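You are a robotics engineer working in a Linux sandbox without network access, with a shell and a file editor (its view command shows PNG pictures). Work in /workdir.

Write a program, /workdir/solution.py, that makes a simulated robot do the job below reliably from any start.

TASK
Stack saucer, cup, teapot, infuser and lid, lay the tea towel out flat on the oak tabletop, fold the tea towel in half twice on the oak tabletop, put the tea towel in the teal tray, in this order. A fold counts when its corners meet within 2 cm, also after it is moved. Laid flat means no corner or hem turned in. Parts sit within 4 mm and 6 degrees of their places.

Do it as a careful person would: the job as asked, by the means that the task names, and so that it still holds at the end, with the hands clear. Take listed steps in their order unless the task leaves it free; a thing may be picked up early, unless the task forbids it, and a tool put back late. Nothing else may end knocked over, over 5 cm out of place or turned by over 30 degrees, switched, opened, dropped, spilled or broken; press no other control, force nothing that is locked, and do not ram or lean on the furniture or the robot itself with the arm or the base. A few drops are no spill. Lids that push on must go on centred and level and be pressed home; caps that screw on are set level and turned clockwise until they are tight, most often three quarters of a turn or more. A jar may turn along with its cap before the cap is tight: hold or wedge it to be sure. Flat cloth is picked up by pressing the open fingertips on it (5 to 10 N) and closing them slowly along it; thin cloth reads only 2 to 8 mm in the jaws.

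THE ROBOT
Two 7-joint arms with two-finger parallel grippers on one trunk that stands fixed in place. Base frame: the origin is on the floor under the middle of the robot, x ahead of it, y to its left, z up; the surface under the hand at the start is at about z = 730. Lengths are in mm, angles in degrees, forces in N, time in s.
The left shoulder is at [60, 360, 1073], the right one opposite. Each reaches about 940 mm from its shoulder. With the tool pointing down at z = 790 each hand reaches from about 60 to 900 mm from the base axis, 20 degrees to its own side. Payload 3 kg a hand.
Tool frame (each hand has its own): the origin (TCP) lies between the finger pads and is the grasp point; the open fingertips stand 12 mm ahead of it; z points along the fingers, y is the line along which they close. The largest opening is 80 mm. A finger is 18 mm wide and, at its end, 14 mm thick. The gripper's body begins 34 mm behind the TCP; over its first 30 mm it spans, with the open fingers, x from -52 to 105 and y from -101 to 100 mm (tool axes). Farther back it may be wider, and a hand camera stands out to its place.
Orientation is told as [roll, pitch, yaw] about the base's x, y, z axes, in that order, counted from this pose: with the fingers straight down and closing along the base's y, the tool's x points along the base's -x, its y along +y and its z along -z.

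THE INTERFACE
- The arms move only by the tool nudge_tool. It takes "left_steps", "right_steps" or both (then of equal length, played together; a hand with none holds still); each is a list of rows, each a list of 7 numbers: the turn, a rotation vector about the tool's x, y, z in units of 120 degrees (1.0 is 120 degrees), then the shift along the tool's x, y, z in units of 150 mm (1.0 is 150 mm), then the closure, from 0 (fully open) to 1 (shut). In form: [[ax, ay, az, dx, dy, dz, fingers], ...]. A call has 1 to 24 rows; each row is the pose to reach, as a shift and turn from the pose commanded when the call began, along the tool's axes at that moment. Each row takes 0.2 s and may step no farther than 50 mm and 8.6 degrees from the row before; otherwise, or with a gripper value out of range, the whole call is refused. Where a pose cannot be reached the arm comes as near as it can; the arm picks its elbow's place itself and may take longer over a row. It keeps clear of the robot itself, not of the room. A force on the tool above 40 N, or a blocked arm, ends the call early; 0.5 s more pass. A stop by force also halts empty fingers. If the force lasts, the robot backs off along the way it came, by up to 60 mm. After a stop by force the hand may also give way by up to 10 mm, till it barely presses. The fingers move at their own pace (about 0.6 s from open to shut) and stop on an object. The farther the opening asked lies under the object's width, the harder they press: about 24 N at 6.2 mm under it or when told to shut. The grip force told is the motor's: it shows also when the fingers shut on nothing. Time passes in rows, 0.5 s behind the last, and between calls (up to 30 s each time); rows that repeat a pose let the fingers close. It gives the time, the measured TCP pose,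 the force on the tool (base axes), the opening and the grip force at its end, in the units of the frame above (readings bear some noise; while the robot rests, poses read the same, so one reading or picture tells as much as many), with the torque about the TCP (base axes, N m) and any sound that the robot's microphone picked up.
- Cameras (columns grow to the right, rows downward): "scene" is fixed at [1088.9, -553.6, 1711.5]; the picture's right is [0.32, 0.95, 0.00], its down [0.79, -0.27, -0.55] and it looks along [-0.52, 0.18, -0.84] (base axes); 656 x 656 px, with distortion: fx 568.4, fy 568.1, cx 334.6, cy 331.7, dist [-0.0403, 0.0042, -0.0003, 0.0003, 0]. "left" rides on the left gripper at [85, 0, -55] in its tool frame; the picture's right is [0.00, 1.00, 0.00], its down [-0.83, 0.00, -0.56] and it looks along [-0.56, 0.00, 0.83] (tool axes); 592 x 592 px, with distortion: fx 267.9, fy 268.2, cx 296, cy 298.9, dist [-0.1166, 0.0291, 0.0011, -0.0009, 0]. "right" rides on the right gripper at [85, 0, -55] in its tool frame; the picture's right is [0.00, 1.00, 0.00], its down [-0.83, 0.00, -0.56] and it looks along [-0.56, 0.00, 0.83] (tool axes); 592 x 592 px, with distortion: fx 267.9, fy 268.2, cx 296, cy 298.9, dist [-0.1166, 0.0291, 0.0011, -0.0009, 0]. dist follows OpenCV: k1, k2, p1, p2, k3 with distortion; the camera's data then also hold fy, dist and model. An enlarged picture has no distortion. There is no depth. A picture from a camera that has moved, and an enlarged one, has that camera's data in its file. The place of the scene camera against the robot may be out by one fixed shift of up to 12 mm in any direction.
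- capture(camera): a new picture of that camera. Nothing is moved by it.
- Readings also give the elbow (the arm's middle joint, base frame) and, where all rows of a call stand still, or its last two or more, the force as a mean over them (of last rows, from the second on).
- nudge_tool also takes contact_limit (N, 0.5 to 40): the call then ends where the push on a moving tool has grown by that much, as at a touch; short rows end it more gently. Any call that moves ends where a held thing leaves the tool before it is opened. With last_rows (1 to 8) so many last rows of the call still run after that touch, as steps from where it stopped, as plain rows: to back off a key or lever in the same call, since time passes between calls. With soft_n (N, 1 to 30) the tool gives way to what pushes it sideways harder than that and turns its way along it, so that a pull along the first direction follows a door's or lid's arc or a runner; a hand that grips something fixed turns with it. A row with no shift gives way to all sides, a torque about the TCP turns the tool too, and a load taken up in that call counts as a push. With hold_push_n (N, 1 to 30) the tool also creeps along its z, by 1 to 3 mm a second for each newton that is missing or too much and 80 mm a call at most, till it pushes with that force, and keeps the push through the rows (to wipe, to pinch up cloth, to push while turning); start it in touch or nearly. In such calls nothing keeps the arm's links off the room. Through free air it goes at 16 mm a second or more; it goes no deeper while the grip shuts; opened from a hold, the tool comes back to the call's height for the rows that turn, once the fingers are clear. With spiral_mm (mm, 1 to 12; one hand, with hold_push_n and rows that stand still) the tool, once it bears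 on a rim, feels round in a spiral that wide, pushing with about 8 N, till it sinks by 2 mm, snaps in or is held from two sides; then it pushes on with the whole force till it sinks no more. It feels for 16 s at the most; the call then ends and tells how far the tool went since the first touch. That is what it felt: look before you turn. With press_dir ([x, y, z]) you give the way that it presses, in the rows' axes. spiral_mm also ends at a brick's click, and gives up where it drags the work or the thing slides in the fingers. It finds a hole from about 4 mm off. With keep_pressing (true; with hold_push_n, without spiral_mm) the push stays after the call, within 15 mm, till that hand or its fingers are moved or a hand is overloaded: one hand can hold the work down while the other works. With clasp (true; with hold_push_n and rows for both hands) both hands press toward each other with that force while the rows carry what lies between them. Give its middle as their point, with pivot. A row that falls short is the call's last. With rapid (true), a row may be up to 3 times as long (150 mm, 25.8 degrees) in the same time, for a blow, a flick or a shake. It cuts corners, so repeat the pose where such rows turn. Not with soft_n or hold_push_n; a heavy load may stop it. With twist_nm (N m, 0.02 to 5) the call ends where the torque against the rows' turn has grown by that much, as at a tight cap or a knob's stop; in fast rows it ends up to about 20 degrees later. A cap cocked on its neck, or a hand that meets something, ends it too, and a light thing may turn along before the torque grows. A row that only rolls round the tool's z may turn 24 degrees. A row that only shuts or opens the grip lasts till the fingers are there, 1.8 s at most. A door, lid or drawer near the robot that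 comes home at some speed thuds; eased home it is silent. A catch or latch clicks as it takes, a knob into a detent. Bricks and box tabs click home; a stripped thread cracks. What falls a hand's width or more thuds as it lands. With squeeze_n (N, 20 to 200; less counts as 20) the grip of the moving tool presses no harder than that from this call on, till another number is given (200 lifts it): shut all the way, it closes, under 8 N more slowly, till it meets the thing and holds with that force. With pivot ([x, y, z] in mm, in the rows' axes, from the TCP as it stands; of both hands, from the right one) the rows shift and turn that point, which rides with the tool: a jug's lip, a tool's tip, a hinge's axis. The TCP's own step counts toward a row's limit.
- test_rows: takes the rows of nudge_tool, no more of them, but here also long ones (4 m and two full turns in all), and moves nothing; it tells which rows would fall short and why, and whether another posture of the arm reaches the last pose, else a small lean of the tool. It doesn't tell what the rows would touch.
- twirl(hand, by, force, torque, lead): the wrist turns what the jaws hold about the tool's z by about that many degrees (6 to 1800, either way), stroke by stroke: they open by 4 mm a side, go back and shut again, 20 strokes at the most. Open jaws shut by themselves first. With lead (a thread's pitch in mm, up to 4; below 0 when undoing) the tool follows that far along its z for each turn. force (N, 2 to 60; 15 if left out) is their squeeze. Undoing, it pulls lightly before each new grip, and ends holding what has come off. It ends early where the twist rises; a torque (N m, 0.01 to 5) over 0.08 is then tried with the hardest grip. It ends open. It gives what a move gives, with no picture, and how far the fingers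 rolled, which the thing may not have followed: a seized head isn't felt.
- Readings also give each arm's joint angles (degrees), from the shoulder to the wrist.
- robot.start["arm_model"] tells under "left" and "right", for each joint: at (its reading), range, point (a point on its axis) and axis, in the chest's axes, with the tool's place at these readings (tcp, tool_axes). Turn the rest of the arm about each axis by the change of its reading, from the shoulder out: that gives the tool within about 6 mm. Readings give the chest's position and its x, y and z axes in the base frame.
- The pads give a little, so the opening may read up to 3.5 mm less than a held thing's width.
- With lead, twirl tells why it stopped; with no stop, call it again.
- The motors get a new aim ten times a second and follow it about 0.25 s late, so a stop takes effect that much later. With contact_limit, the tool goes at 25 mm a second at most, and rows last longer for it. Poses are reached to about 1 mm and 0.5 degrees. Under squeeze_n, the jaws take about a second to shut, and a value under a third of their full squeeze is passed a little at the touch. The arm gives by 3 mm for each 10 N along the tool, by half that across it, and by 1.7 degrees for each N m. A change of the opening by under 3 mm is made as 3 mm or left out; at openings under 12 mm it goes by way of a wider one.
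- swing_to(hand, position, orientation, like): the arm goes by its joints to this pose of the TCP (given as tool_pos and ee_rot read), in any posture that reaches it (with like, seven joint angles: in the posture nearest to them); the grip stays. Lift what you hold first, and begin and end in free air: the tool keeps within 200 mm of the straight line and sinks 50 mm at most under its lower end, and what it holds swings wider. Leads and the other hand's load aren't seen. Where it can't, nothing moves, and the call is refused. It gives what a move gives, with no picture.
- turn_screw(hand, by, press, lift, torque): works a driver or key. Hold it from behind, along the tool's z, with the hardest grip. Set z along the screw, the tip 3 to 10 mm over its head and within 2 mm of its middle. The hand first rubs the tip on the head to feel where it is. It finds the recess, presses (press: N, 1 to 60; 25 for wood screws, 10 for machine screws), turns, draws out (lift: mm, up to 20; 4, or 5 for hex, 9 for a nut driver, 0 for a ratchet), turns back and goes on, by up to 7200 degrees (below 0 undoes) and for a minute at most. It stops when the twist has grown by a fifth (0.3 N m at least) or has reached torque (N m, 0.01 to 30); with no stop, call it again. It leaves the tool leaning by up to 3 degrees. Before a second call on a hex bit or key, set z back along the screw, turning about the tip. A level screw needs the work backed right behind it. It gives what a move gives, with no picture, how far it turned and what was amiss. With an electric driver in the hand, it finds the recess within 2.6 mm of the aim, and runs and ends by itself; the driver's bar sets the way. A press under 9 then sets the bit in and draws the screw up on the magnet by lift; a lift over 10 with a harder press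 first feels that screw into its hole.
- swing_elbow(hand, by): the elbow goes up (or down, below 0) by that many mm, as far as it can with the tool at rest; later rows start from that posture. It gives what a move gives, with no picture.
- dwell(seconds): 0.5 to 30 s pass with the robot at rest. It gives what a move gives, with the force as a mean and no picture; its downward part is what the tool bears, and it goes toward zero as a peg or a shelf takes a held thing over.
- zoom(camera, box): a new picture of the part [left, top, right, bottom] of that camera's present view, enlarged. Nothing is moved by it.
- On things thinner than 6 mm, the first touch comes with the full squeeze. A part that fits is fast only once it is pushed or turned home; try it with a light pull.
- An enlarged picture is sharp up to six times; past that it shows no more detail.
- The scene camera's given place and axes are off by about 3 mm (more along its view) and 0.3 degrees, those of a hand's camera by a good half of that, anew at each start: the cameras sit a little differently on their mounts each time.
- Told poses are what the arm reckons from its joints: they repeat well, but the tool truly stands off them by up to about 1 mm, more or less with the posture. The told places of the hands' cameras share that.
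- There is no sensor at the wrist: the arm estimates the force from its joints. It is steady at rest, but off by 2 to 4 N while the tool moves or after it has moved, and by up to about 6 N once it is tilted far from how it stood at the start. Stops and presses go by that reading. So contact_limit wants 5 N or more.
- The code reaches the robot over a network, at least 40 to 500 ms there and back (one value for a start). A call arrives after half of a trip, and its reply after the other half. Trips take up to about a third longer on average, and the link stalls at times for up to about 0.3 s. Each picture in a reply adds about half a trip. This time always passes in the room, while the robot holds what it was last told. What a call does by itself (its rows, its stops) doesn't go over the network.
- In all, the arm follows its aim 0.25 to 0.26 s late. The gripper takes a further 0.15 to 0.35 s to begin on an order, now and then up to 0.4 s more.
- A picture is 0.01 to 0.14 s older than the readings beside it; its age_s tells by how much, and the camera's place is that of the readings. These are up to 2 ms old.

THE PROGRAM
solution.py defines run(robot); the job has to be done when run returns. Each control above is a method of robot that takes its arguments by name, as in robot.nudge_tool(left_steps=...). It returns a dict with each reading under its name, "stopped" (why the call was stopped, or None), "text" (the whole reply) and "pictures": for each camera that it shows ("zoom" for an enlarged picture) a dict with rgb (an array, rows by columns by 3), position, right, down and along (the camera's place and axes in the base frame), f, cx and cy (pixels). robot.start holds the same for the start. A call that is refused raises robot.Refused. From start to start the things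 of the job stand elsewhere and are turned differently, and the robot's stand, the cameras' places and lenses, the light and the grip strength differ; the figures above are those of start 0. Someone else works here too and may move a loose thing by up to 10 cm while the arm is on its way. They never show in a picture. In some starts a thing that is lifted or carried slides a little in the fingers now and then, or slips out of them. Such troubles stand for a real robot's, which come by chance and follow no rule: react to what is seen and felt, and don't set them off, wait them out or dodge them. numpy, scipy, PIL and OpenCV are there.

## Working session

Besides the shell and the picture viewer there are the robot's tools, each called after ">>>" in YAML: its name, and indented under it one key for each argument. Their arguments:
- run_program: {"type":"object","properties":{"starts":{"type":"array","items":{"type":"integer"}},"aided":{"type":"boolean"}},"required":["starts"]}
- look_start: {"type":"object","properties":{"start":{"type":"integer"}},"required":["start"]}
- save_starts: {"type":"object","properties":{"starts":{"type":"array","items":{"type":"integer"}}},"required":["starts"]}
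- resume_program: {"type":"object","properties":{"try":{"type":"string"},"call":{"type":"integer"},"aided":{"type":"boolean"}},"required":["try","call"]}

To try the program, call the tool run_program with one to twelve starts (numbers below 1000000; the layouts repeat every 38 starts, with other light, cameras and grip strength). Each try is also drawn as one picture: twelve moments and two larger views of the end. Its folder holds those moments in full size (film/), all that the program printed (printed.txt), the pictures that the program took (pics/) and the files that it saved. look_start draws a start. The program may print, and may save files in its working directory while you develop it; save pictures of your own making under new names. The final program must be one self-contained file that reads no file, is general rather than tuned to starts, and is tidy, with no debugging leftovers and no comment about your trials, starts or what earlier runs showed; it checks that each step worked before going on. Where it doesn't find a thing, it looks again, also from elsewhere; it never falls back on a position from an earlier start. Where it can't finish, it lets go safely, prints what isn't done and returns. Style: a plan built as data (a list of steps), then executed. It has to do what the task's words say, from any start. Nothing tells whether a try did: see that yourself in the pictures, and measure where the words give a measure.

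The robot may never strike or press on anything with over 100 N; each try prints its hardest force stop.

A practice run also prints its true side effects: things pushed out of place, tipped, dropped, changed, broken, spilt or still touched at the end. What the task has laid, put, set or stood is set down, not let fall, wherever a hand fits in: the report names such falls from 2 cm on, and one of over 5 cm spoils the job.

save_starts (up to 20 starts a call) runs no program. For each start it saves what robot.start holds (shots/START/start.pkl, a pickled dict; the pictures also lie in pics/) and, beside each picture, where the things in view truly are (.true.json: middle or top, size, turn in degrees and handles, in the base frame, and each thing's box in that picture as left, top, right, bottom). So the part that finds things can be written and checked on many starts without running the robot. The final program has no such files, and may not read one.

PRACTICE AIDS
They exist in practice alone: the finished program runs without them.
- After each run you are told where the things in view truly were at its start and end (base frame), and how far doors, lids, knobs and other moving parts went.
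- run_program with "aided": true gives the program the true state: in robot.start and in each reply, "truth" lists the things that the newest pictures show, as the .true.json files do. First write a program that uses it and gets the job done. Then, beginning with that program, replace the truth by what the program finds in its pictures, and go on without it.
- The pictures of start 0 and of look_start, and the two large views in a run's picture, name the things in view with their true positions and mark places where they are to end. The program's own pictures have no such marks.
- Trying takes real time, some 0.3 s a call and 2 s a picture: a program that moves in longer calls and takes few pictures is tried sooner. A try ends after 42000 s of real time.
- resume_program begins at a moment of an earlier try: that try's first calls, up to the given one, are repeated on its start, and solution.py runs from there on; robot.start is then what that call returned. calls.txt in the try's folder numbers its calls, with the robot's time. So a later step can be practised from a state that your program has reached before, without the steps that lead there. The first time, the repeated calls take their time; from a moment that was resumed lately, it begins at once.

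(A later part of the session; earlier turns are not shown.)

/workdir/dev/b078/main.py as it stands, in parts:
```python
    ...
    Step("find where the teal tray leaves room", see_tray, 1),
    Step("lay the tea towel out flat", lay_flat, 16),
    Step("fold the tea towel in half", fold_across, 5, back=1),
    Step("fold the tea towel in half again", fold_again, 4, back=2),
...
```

```bash
cd /workdir; for d in runs/086_*; do echo == $d; grep -E "^   > (MISS (hang|fold) |FAILED|tilt|STUDY)|Traceback" $d/log.txt | sed 's/lay the tea towel out flat/FLAT/; s/fold the tea towel in half/F1/; s/   > //' | cut -c1-120; done
```

```text
== runs/086_start649
tilt 45.00
MISS fold [[-2,-138,3],[1,136,2],[3,140,1],[-2,-137,1]] f1 [2,5] max 278 top 12 w [] t 240.3
tilt 40.00
MISS fold [[3,12,2],[8,16,2],[6,3,3],[-18,-30,5]] f1 [47,13] max 52 top 32 w [] t 457.9
STUDY edge left 261 [582.2, 4.0, 734.0]
STUDY diag left 265 [582.2, 4.0, 734.0]
FAILED fold 2 the towel's edges do not meet 473.90
FAILED FLAT the towel did not open on the table 724.70
tilt 45.00
MISS fold [[10,-144,1],[0,133,2],[-6,143,1],[-4,-132,1]] f1 [19,13] max 288 top 24 w [] t 954.5
FAILED F1 the towel's edges do not meet 954.50
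== runs/086_start652
tilt 45.00
MISS fold [[0,-137,2],[0,139,2],[-2,138,1],[2,-140,1]] f1 [4,2] max 278 top 10 w [] t 232.2
tilt 40.00
MISS fold [[3,3,2],[12,-10,3],[-8,-1,2],[-6,8,2]] f1 [10,22] max 24 top 19 w [] t 623.7
STUDY edge left 340 [571.8, -222.1, 734.0]
STUDY diag right 347 [571.8, -222.1, 734.0]
FAILED FLAT the towel's next corner did not show 785.40
tilt 45.00
MISS fold [[-1,140,5],[0,-139,1],[1,-138,7],[-1,137,6]] f1 [3,6] max 278 top 14 w [] t 956.5
tilt 40.00
MISS fold [[-72,58,3],[4,57,1],[37,-62,1],[32,-53,6]] f1 [153,124] max 162 top 45 w [] t 1015.1
FAILED fold 2 the towel's edges do not meet 1015.10
== runs/086_start653
tilt 45.00
MISS fold [[10,151,1],[-26,-124,1],[14,-150,5],[2,124,8]] f1 [29,48] max 301 top 17 w [] t 232.5
FAILED F1 the towel's edges do not meet 232.50
FAILED FLAT the hanging corner was not gripped 324.30
tilt 45.00
MISS fold [[0,143,1],[-4,-135,1],[5,-141,4],[-2,134,6]] f1 [10,11] max 283 top 16 w [] t 485.9
tilt 40.00
MISS fold [[-11,13,2],[-9,7,1],[14,-14,1],[6,-5,5]] f1 [25,31] max 36 top 27 w [] t 732.4
STUDY edge left 418 [641.6, -121.2, 734.0]
STUDY diag right 425 [641.6, -121.2, 734.0]
FAILED fold 2 the towel's edges do not meet 758.50
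FAILED FLAT the hanging corner was not gripped 815.50
FAILED FLAT the hanging corner was not gripped 850.50
FAILED FLAT the hanging corner was not gripped 951.20
== runs/086_start655
tilt 45.00
MISS fold [[-2,-138,3],[1,136,3],[0,139,1],[1,-137,2]] f1 [4,4] max 277 top 12 w [] t 301.6
tilt 40.00
MISS fold [[33,92,1],[1,36,14],[47,-57,1],[-81,-71,2]] f1 [199,105] max 198 top 31 w [] t 627.5
FAILED fold 2 the towel's edges do not meet 627.50
tilt 45.00
MISS fold [[16,-154,1],[-30,121,1],[7,153,1],[7,-120,4]] f1 [35,49] max 307 top 19 w [] t 856.9
FAILED F1 the towel's edges do not meet 856.90
tilt 45.00
MISS fold [[-5,141,6],[2,-133,10],[6,-141,1],[-3,133,1]] f1 [9,12] max 281 top 18 w [] t 1085.3
FAILED F1 the towel's edges do not meet 1085.30
== runs/086_start658
FAILED FLAT the towel did not open on the table 266.80
tilt 45.00
MISS fold [[1,138,3],[-3,-138,1],[-1,-138,2],[3,138,5]] f1 [3,2] max 276 top 11 w [] t 433.1
tilt 40.00
MISS fold [[-10,13,3],[-3,8,1],[16,-26,3],[-3,5,4]] f1 [10,38] max 45 top 22 w [] t 852.6
STUDY edge left 430 [503.9, 98.9, 734.0]
STUDY diag left 434 [503.9, 98.9, 734.0]
FAILED fold 2 the towel's edges do not meet 873.00
== runs/086_start661
FAILED FLAT the towel slipped out of the fingers 215.90
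tilt 45.00
MISS fold [[-3,-136,2],[3,139,3],[2,137,1],[-1,-140,2]] f1 [4,3] max 279 top 13 w [] t 387.6
tilt 40.00
MISS fold [[6,4,4],[15,6,1],[-10,-2,1],[-12,-8,8]] f1 [22,26] max 31 top 29 w [] t 606.0
STUDY edge left 352 [568.9, -22.5, 734.0]
STUDY diag left 356 [568.9, -22.5, 734.0]
FAILED fold 2 the towel's edges do not meet 621.80
FAILED FLAT the hanging corner was not gripped 702.90
tilt 45.00
MISS fold [[2,-143,1],[1,135,1],[-3,138,2],[0,-131,20]] f1 [23,5] max 281 top 20 w [] t 894.8
FAILED F1 the towel's edges do not meet 894.80
== runs/086_start662
FAILED FLAT the towel's next corner did not show 129.80
FAILED FLAT the towel's next corner did not show 184.90
FAILED FLAT the towel's next corner did not show 240.80
FAILED FLAT the towel slipped out of the fingers 329.50
FAILED FLAT a corner or hem of the towel is turned in 545.40
tilt 45.00
MISS fold [[-3,133,5],[2,-142,2],[0,-131,2],[2,141,1]] f1 [10,11] max 283 top 28 w [] t 662.0
FAILED F1 the towel's edges do not meet 662.00
FAILED FLAT the towel was not gripped 685.40
FAILED FLAT the towel did not hang open 876.50
== runs/086_start665
tilt 45.00
MISS fold [[0,-138,2],[-1,138,3],[-1,139,1],[1,-139,1]] f1 [2,2] max 278 top 9 w [] t 285.2
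tilt 40.00
MISS fold [[10,-7,3],[2,-3,5],[-8,0,3],[-5,9,2]] f1 [22,11] max 21 top 26 w [] t 517.5
STUDY edge right 262 [581.3, -245.3, 734.0]
STUDY diag right 266 [581.3, -245.3, 734.0]
tilt 45.00
MISS fold [[0,137,4],[1,-138,1],[2,-138,3],[-2,138,7]] f1 [4,2] max 276 top 7 w [] t 772.0
tilt 40.00
MISS fold [[-23,6,4],[7,-1,2],[16,-2,1],[-1,-3,7]] f1 [25,9] max 40 top 23 w [] t 839.9
STUDY edge left 438 [551.8, -231.0, 734.0]
STUDY diag left 442 [551.8, -231.0, 734.0]
FAILED fold 2 the towel's edges do not meet 858.10
FAILED FLAT the towel's next corner did not show 1059.00
== runs/086_start667
tilt 45.00
MISS fold [[-9,-134,4],[8,138,2],[7,136,1],[-6,-139,4]] f1 [5,3] max 277 top 26 w [] t 295.9
tilt 40.00
MISS fold [[5,-18,3],[10,-8,4],[-8,12,4],[-7,14,1]] f1 [34,27] max 34 top 20 w [] t 629.0
STUDY edge left 330 [566.7, -235.1, 734.0]
STUDY diag right 337 [566.7, -235.1, 734.0]
FAILED fold 2 the towel's edges do not meet 656.80
FAILED FLAT the towel did not open on the table 906.50
== runs/086_start670
tilt 45.00
MISS fold [[-5,138,1],[4,-138,1],[5,-137,3],[-4,137,3]] f1 [3,2] max 276 top 8 w [] t 250.1
tilt 40.00
MISS fold [[-11,-1,1],[-11,9,1],[12,-7,1],[10,-1,6]] f1 [22,27] max 27 top 27 w [] t 540.6
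STUDY edge left 306 [441.1, -122.3, 734.0]
STUDY diag left 310 [441.1, -122.3, 734.0]
FAILED FLAT the hanging towel was not seen 620.10
FAILED FLAT a corner or hem of the towel is turned in 846.40
FAILED FLAT the towel did not open on the table 910.90
== runs/086_start674
tilt 45.00
MISS fold [[-2,-137,2],[1,139,7],[1,138,1],[0,-140,1]] f1 [4,6] max 279 top 25 w [] t 236.2
FAILED F1 the towel's edges do not meet 236.20
FAILED FLAT a corner or hem of the towel is turned in 406.80
tilt 45.00
MISS fold [[-6,135,2],[7,-137,10],[2,-137,4],[-3,139,1]] f1 [5,8] max 276 top 27 w [] t 546.5
FAILED F1 the towel's edges do not meet 546.50
FAILED FLAT the towel was not gripped 568.90
tilt 45.00
MISS fold [[3,-140,1],[1,135,1],[-2,141,2],[-2,-135,4]] f1 [8,7] max 281 top 25 w [] t 748.0
FAILED F1 the towel's edges do not meet 748.00
tilt 45.00
MISS fold [[0,-140,1],[4,134,2],[1,141,4],[-4,-135,4]] f1 [7,8] max 280 top 26 w [] t 959.8
FAILED F1 the towel's edges do not meet 959.80
== runs/086_start681
FAILED FLAT the towel's next corner did not show 101.50
tilt 45.00
MISS fold [[-2,140,4],[2,-138,1],[4,-138,3],[-3,135,5]] f1 [5,3] max 278 top 27 w [] t 255.7
FAILED F1 the towel's edges do not meet 255.70
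FAILED FLAT the towel did not hang open 423.10
FAILED FLAT the towel did not open on the table 656.90
tilt 45.00
MISS fold [[1,139,4],[2,-135,2],[0,-139,4],[-4,135,7]] f1 [7,5] max 278 top 25 w [] t 855.4
FAILED F1 the towel's edges do not meet 855.40
```

```bash
cd /workdir; ls dev; wc -l dev/*.py | tail -70; cat dev/b.sh; ls runs | tail -15
```

```text
air.py
b.sh
b062
b063
b064
b069
b078
c1.py
cloth.py
cloth_061.py
core.py
crop.py
dbg.py
dev_main.py
e1.py
e10.py
e11.py
e12.py
e13.py
e14.py
e2.py
e20.py
e21.py
e22.py
e23.py
e24.py
e25.py
e26.py
e27.py
e28.py
e29.py
e3.py
e30.py
e31.py
e32.py
e33.py
e34.py
e35.py
e4.py
e40.py
e41.py
e42.py
e43.py
e44.py
e45.py
e46.py
e47.py
e48.py
e49.py
e5.py
e50.py
e6.py
e7.py
e8.py
e9.py
ex.py
f1.py
fake.py
fold.py
fold_061.py
hooks.py
ik.py
job.py
k.txt
ld.py
lib0.py
m.sh
m1.py
m2.py
main.py
mock.py
mont.py
p1.py
p10.py
p11.py
p12.py
p13.py
p14.py
p15.py
p2.py
p3.py
p4.py
p5.py
p6.py
p7.py
p8.py
p9.py
plan1.py
plan2.py
plan3.py
poses.py
s.sh
show.py
sight.py
stack.py
summ.py
summ2.py
tea.py
top.py
towel.py
towel_061.py
towel_oldfold.py
tv.py
x.sh
x27.py
x28.py
x29.py
    18 dev/e32.py
    25 dev/e33.py
    25 dev/e34.py
    57 dev/e35.py
    20 dev/e4.py
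    41 dev/e40.py
    33 dev/e41.py
    33 dev/e42.py
    45 dev/e43.py
    29 dev/e44.py
    38 dev/e45.py
    12 dev/e46.py
    34 dev/e47.py
    48 dev/e48.py
    43 dev/e49.py
    10 dev/e5.py
    92 dev/e50.py
    13 dev/e6.py
    16 dev/e7.py
    19 dev/e8.py
    26 dev/e9.py
    53 dev/ex.py
    47 dev/f1.py
    34 dev/fake.py
   285 dev/fold.py
   172 dev/fold_061.py
    45 dev/hooks.py
    23 dev/ik.py
   223 dev/job.py
    36 dev/ld.py
    60 dev/lib0.py
    11 dev/m1.py
    21 dev/m2.py
    54 dev/main.py
    95 dev/mock.py
    10 dev/mont.py
    30 dev/p1.py
     9 dev/p10.py
    10 dev/p11.py
    14 dev/p12.py
    16 dev/p13.py
     8 dev/p14.py
     9 dev/p15.py
    23 dev/p2.py
    25 dev/p3.py
    10 dev/p4.py
     9 dev/p5.py
    18 dev/p6.py
    18 dev/p7.py
     9 dev/p8.py
    16 dev/p9.py
    25 dev/plan1.py
    11 dev/plan2.py
     9 dev/plan3.py
    22 dev/poses.py
    11 dev/show.py
   128 dev/sight.py
   261 dev/stack.py
    22 dev/summ.py
    17 dev/summ2.py
   192 dev/tea.py
    25 dev/top.py
   619 dev/towel.py
   410 dev/towel_061.py
    82 dev/towel_oldfold.py
    18 dev/tv.py
    49 dev/x27.py
    60 dev/x28.py
    58 dev/x29.py
  6313 total
#!/bin/bash
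cd /workdir/dev; cat core.py sight.py tea.py job.py stack.py cloth.py towel.py fold.py main.py dbg.py poses.py hooks.py ${1:-dev_main}.py > ../solution.py; python -c "import ast;ast.parse(open('../solution.py').read())"
083_start620
084_start620
085_start620
086_start649
086_start652
086_start653
086_start655
086_start658
086_start661
086_start662
086_start665
086_start667
086_start670
086_start674
086_start681
```

```bash
cd /workdir; cat dev/fold.py
```

```text
# ---------------------------------------------------------------- folding

INSET = 21.0
RIDGE = 64.0
SCOOP_IN = 10.5
INTO_TRAY = ((135.0, 122.0), (85.0, 125.0), (18.0, 100.0), (-43.0, 55.0), (-39.0, 28.0))
PACKET = TOWEL / 2
HEADINGS = np.arange(-180.0, 180.0, 15.0)


def fold_path(low, brush):
    """The crease's way down, as distances from its end and heights. The hems first brush the table, then trail."""
    return ((low + brush + 30.0, low + 30.0), (low + brush + 10.0, low + 7.0), (low + 10.0, low - 12.0),
            (0.45 * low, 0.6 * low), (0.0, 27.0), (-45.0, 35.0))


def pinch_single(job, poses):
    """Pinches both ends of a line on one layer of cloth."""
    if not pinch(job, poses, PLEAT):
        raise Failed("the towel's middle line was not gripped")


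def pinch_double(job, poses):
    """Pinches a line on two layers: first its creased end, which is lifted so that both rise in a ridge to the open end.

    A pleat there that has not taken both layers is smoothed out and made again with a harder push.
    """
    rig, grip = job.rig, DOUBLE_PLEAT
    second, first = sorted(HANDS, key=lambda hand: poses[hand][0] @ bearing(job.crease))
    if not pinch(job, {first: poses[first]}, PLEAT):
        raise Failed("the towel's crease was not gripped")
    (p, axes), line = rig.aim[first], at_height(poses[second][0] - poses[first][0], 0.0)
    top = p + UP * RIDGE + unit(line) * (norm(line) - np.sqrt(norm(line) ** 2 - RIDGE ** 2) - 2.0)
    leant = poses_of({first: (top, yaw_of(axes)), second: stage_of(poses)[second]})[first][1]
    axes = max(axes, leant, key=lambda x: arm_gap(posed_balls(first, top, x), posed_balls(second, *poses[second])))
    rig.move(first, (top, axes), step=20.0, persist=2); miss(job, 'ridge')
    open_end = {second: poses[second]}
    touch_down(job, open_end, grip.gap)
    for push in grip.push + np.array([0.0, 4.0]):
        if gather(job, open_end, replace(grip, push=push)):
            return
        miss(job, 'thin')
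        release(job, [second], grip.narrow)
        press(job, open_end, grip.narrow, push, OPEN); miss(job, 'smoothed')
    raise Failed("the towel's middle line was not gripped")


@dataclass
class Fold:
    """How a fold is made: the pinching and how far in from each end, the way down, and the size that it gives.

    The half that comes to lie below takes the longer way round the bend at the table. Tools that are tilted toward
    the trailing cloth add a bend the other way, which evens that out.
    """
    pinching: object
    insets: tuple
    path: tuple
    size: np.ndarray
    tilt: float


FIRST_FOLD = Fold(pinch_single, (INSET, INSET), fold_path(190.0, 55.0), TOWEL / (2, 1) + 4.0, 45.0)
SECOND_FOLD = Fold(pinch_double, (INSET + 7.0, INSET - 4.0), fold_path(116.0, 85.0), PACKET[::-1] + 4.0, 55.0)


def off_free_table(job, points, margin):
    """A cost for cloth that lies at these points, near a tray or the table's edge."""
    room = np.minimum(clear_of_trays(job, points), -job.table.outside(TABLE_HALF, points))
    return lacking(room, margin, 3.0) + lacking(job.tray.outside(TRAY_HALF, points), 2.0 * margin, 5.0)


def piece_cost(job, middles, angles, size):
    """The same for whole rectangles of this size, with their first side along the headings."""
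    return np.max([off_free_table(job, middles + bearing(angles) * u * size[0] + bearing(angles + 90.0) * v * size[1], 16.0)
                   for u, v in product((-0.5, 0.0, 0.5), repeat=2)], 0)


def creasing_cost(job, middles, angles, length):
    """How badly the hands, back to back, could pinch the ends of lines of this length."""
    costs = []
    for line in (angles, angles + 180.0):
        half, places = bearing(line) * (length / 2 - INSET), at_height(middles, TABLE_Z + 22.0)
        stage = {"left": (places - half, line), "right": (places + half, line + 180.0)}
        costs.append(stage_cost(job, stage, 300.0) + sum(chatter_cost(hand, p - half * side / 3) for side, (hand, (p, _)) in zip((1, -1), stage.items())))
    return np.minimum(*costs)


def move_towel(job, frame, goal):
    """Slides the towel by its middle from one frame to another, by at most a quarter turn at a time, and looks at it there."""
    turned = wrap(goal.angle - frame.angle)
    if abs(turned) > 100.0:
        halfway = Frame(goal.centre, frame.angle + turned / 2)
        move_towel(job, frame, halfway)
        return move_towel(job, job.outline.box(halfway.angle)[0], goal)
    slide(job, [(0.0, frame.centre, frame.angle + yaw) for yaw in (0.0, 90.0)], goal.centre - frame.centre, turned)
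    job.towel, job.crease = goal.centre, goal.angle
    job.outline = see_towel(job, closely=True); miss(job, 'slid')


def check_fold(job, wanted):
    """Checks that the towel's outline is the rectangle that a fold of this size gives."""
    frame, size = job.outline.box(job.crease)
    corners, deepest = job.outline.dents(frame, size)
    note('fold', job.table.local(job.towel), job.table.local(frame.centre), frame.angle - job.table.angle, size, corners, deepest, job.outline.area / wanted.prod(), np.ptp(job.outline.edges_across(frame, 30.0 - size[0] / 2, 15.0)), 'towel'); miss(job, 'fold'); study(job)
    if np.any(np.abs(size - wanted) > (10.0, 15.0)) or max(corners.max(), deepest) > 12.5:
        raise Failed("the towel's edges do not meet")


def line_options(job, ends):
    """Costs and poses for pinching both ends of a line, at best square to it and with the hands back to back."""
    angle, options = heading(ends[1] - ends[0]), []
    ways = [[(0.3 * skew ** 2, end, angle + skew) for skew in (0.0, -9.0, 9.0, -18.0, 18.0)] for end in ends]
    for order in (ways, ways[::-1]):
        for cost, poses in press_pairs(job, dict(zip(HANDS, order)), PLEAT.gap):
            facing = sum(np.dot(axes[:, 0], np.mean(ends, 0) - p) > 0.0 for p, axes in poses.values())
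            options.append((cost + 15.0 * facing, poses))
    return options


def bring_within_reach(job, reluctance):
    """Slides the towel to where both hands can pinch its middle line, if that is so much easier than where it lies."""
    frame, size = job.outline.box(job.crease)
    middles, angles = job.table.grid(220.0, 140.0, 20.0)[:, :, None], frame.angle + np.arange(-90.0, 91.0, 15.0)
    moving = reluctance + piece_cost(job, middles, angles, size) + norm(middles - frame.centre) / 10.0 + np.abs(angles - frame.angle) / 5.0
    order = np.argsort(moving + creasing_cost(job, middles, angles, size[0]), axis=None)[RANKS[:11]]
    places = [(0.0, frame)] + [(moving[i, j, k], Frame(middles[i, j, 0], angles[k])) for i, j, k in zip(*np.unravel_index(order, moving.shape))]
    options = []
    for cost, there in places:
        if not options or cost < options[0][0] + 60.0:
            pinches = line_options(job, there.at(np.array([-1.0, 1.0]) * (size[0] / 2 - INSET), 0.0))
            options += [(cost + min(more for more, _ in pinches), there, pinches)] if pinches else []
    for cost, there, pinches in sorted(options, key=lambda option: option[0]):
        with suppress(Stuck):
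            reachable(job, sorted(pinches, key=lambda option: option[0])[:3], PLEAT.gap)
            break
    else:
        raise Failed("no place was found to fold the towel")
    note('within', cost, job.table.local(there.centre), there.angle - job.table.angle, there is frame)
    if there is not frame:
        move_towel(job, frame, there)


def plan_fold(job, way, outlook, tilt):
    """Chooses how the hands, as they stand, lay the fold down; outlook gives the costs of what follows."""
    aim, path = job.rig.aim, way.path
    line = aim["right"][0] - aim["left"][0]
    span = norm(line)
    grid = np.meshgrid(np.arange(-260.0, 201.0, 20.0), np.arange(-160.0, 141.0, 20.0), HEADINGS, (1.0, -1.0))
    u, v, angle, side = (x.ravel() for x in grid)
    grips = [yaw_of(aim[hand][1]) - heading(line) for hand in HANDS]
    lays = Lays(*job.table.at(u, v).T[:2], job.table.angle + angle, side, *grips)
    turned = np.abs(wrap(lays.angle - heading(line)))
    costs = turned / 6.0 + norm(lays.at(0.0, path[0][0]) - at_height(aim["left"][0] + line / 2, TABLE_Z)) / 25.0
    costs += piece_cost(job, lays.at(0.0, (path[1][0] - 10.0) / 2), lays.angle, (span + 2 * INSET, path[1][0] + 10.0))
    best = np.flatnonzero((costs < 100.0) & (turned < 125.0))
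    lays = lays[best]
    stages = lays.stages(span, path)
    costs = costs[best] + sum(stage_cost(job, stages[i], upright, tilt * lays.side)
                              for i, upright in ((0, 50.0), (2, 400.0), (3, 100.0), (4, 150.0), (5, 10.0))) / 2
    for hand in HANDS:
        roll = wrist_roll(hand, *stages[0][hand]) - wrist_roll(hand, aim[hand][0], yaw_of(aim[hand][1]))
        costs += IMPOSSIBLE * (np.abs(roll) > 170.0)
    costs += outlook(lays.at(0.0, way.size[0] / 2 - 20.0), lays.onward())
    lift = raised(job, HANDS, path[0][1] + 5.0)
    return lays[choose(job, "lay the fold down", costs,
                       lambda index: legs_through(job, [lift] + lays[index].stages(span, path), tilt * lays[index].side))]


def lay_fold(job, poses, lay, tilt, way):
    """Lifts the line that was pinched at these poses, till both halves hang together, and lays them down."""
    lift = {hand: (at_height(p, TABLE_Z + way.path[0][1] + 5.0), yaw) for hand, (p, yaw) in stage_of(poses).items()}
    *stages, tipping = lay.stages(norm(lift["left"][0] - lift["right"][0]), way.path)
    convey(job, [lift], 28.0); peek(job, way)
    convey(job, [lift] + stages, 28.0, tilt * lay.side); miss(job, 'down', lay.onward())
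    release(job, HANDS, 24.0, [tipping])


def fold(job, way, outlook):
    """Folds the towel on the middle line that runs along job.crease, and checks the outline that this gives."""
    frame, size = job.outline.box(job.crease)
    places = (size[0] / 2 - np.array(way.insets)) * (-1.0, 1.0)
    ends = [frame.at(u, job.outline.edges_across(frame, u * 0.8).mean()) for u in places]
    note('ends', [job.table.local(e) for e in ends], 'towel')
    poses = reachable(job, line_options(job, ends), PLEAT.gap)
    job.go(above(poses, PLEAT.gap))
    for tilt in (way.tilt, 32.0, 12.0):
        with suppress(Stuck):
            lay = plan_fold(job, way, outlook, tilt)
            break
    else:
        raise Stuck("no way was found to lay the fold down")
    note('tilt', tilt)
    way.pinching(job, poses)
    miss(job, 'pinched', heading(poses["right"][0] - poses["left"][0]) - 90.0 * lay.side)
    job.crease = float(lay.onward())
    lay_fold(job, poses, lay, tilt, way)
    job.towel = lay.at(0.0, way.size[0] / 2 - 20.0)
    job.outline = see_towel(job, closely=True)
    check_fold(job, way.size)


def fold_across(job):
    """Folds the flat towel so that its short edges meet, at best with its far end on top, since that may curl up."""
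    def outlook(middles, creases):
        return np.minimum(creasing_cost(job, middles, creases, PACKET[0]), 80.0) + 10.0 * bearing(creases) @ job.table.u + 10.0

    job.crease = job.table.angle + 90.0
    bring_within_reach(job, 160.0)
    fold(job, FIRST_FOLD, outlook)


def tray_frame(job):
    """The teal tray's frame, with v pointing to the free part of the table."""
    return Frame(job.tray.centre, job.table.angle + wrap(job.tray.angle - job.table.angle, 180.0))


def tray_hand(job):
    return min(HANDS, key=lambda hand: norm(job.tray.centre - SHOULDER[hand]))


def boarding_cost(job, middles, creases):
    """How badly packets lie for being taken by the crease and drawn into the tray."""
    tray, grips = tray_frame(job), middles + bearing(creases) * (PACKET[1] / 2 - SCOOP_IN)
    along, back, _ = np.moveaxis(tray.local(grips), -1, 0)
    cost = np.minimum(np.abs(wrap(creases - tray.angle + 90.0)) / 2.0, 25.0) + np.hypot(along, back - 170.0) / 15.0
    return cost + lacking(back, 162.0, 3.0) + np.minimum(chatter_cost(tray_hand(job), grips), 90.0) / 3


def fold_again(job):
    """Folds the towel at right angles to its first crease."""
    bring_within_reach(job, 60.0)
    fold(job, SECOND_FOLD, partial(boarding_cost, job))


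def board_tray(job, tray):
    """Takes the packet by its last crease and draws it over the rim into the tray. Tells whether it was gripped."""
    hand, (frame, size) = tray_hand(job), job.outline.box(job.crease)
    places = tray.at(np.arange(-100.0, 101.0, 20.0), 235.0)
    costs = boarding_cost(job, places, tray.angle - 90.0)
    note('boarding', boarding_cost(job, frame.centre, frame.angle), costs.min(), tray.local(frame.centre), wrap(frame.angle - tray.angle + 90.0))
    if boarding_cost(job, frame.centre, frame.angle) > costs.min() + 16.0:
        move_towel(job, frame, Frame(places[np.argmin(costs)], tray.angle - 90.0))
        frame, size = job.outline.box(job.crease)
    grip = frame.at(size[0] / 2 - SCOOP_IN, 0.0)
    along, back, _ = tray.local(grip)
    path = [tray.at(along, max(back - 60.0, 160.0), 120.0)] + [tray.at(0.0, v, h) for v, h in INTO_TRAY]

    def stages_of(poses):
        p, yaw = stage_of(poses)[hand]
        return [{hand: (p + UP * 25.0, yaw)}] + [{hand: (q, yaw + tray.angle - 90.0 - frame.angle)} for q in path]

    options = press_poses(job, hand, [(0.0, grip, frame.angle + 90.0)], SCOOP.gap)
    poses = reachable(job, [(cost + sum(stage_cost(job, x) for x in stages_of(poses)[1:5]), poses) for cost, poses in options], SCOOP.gap)
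    gripped = pinch(job, poses, SCOOP)
    miss(job, 'scoop')
    if gripped:
        convey(job, stages_of(poses), step=20.0); miss(job, 'in')
        job.towel = tray.centre
    release(job, [hand], 26.0)
    return gripped


def put_away(job):
    """Puts the packet in the tray and checks that it lies there as it was folded.

    A crease that gives no grip on all four layers has a loose outer loop, so the corners of that packet do not meet.
    """
    see_tray(job)
    tray = tray_frame(job)
    for _ in range(2):
        if board_tray(job, tray):
            break
        job.outline = see_towel(job, closely=True)
        check_fold(job, SECOND_FOLD.size)
    else:
        raise Failed("the packet was not gripped")
    job.outline = see_towel(job, closely=True)
    frame, size = job.outline.box(tray.angle - 90.0)
    note('tray', tray.local(job.outline.rim).min(0)[:2], tray.local(job.outline.rim).max(0)[:2], size, *job.outline.dents(frame, size), 'towel'); miss(job, 'tray'); study(job)
    if tray.outside(TRAY_HALF, job.outline.rim).max() > 3.0:
        raise Failed("the towel does not lie inside the tray")
    job.crease = tray.angle - 90.0
    check_fold(job, SECOND_FOLD.size)
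```

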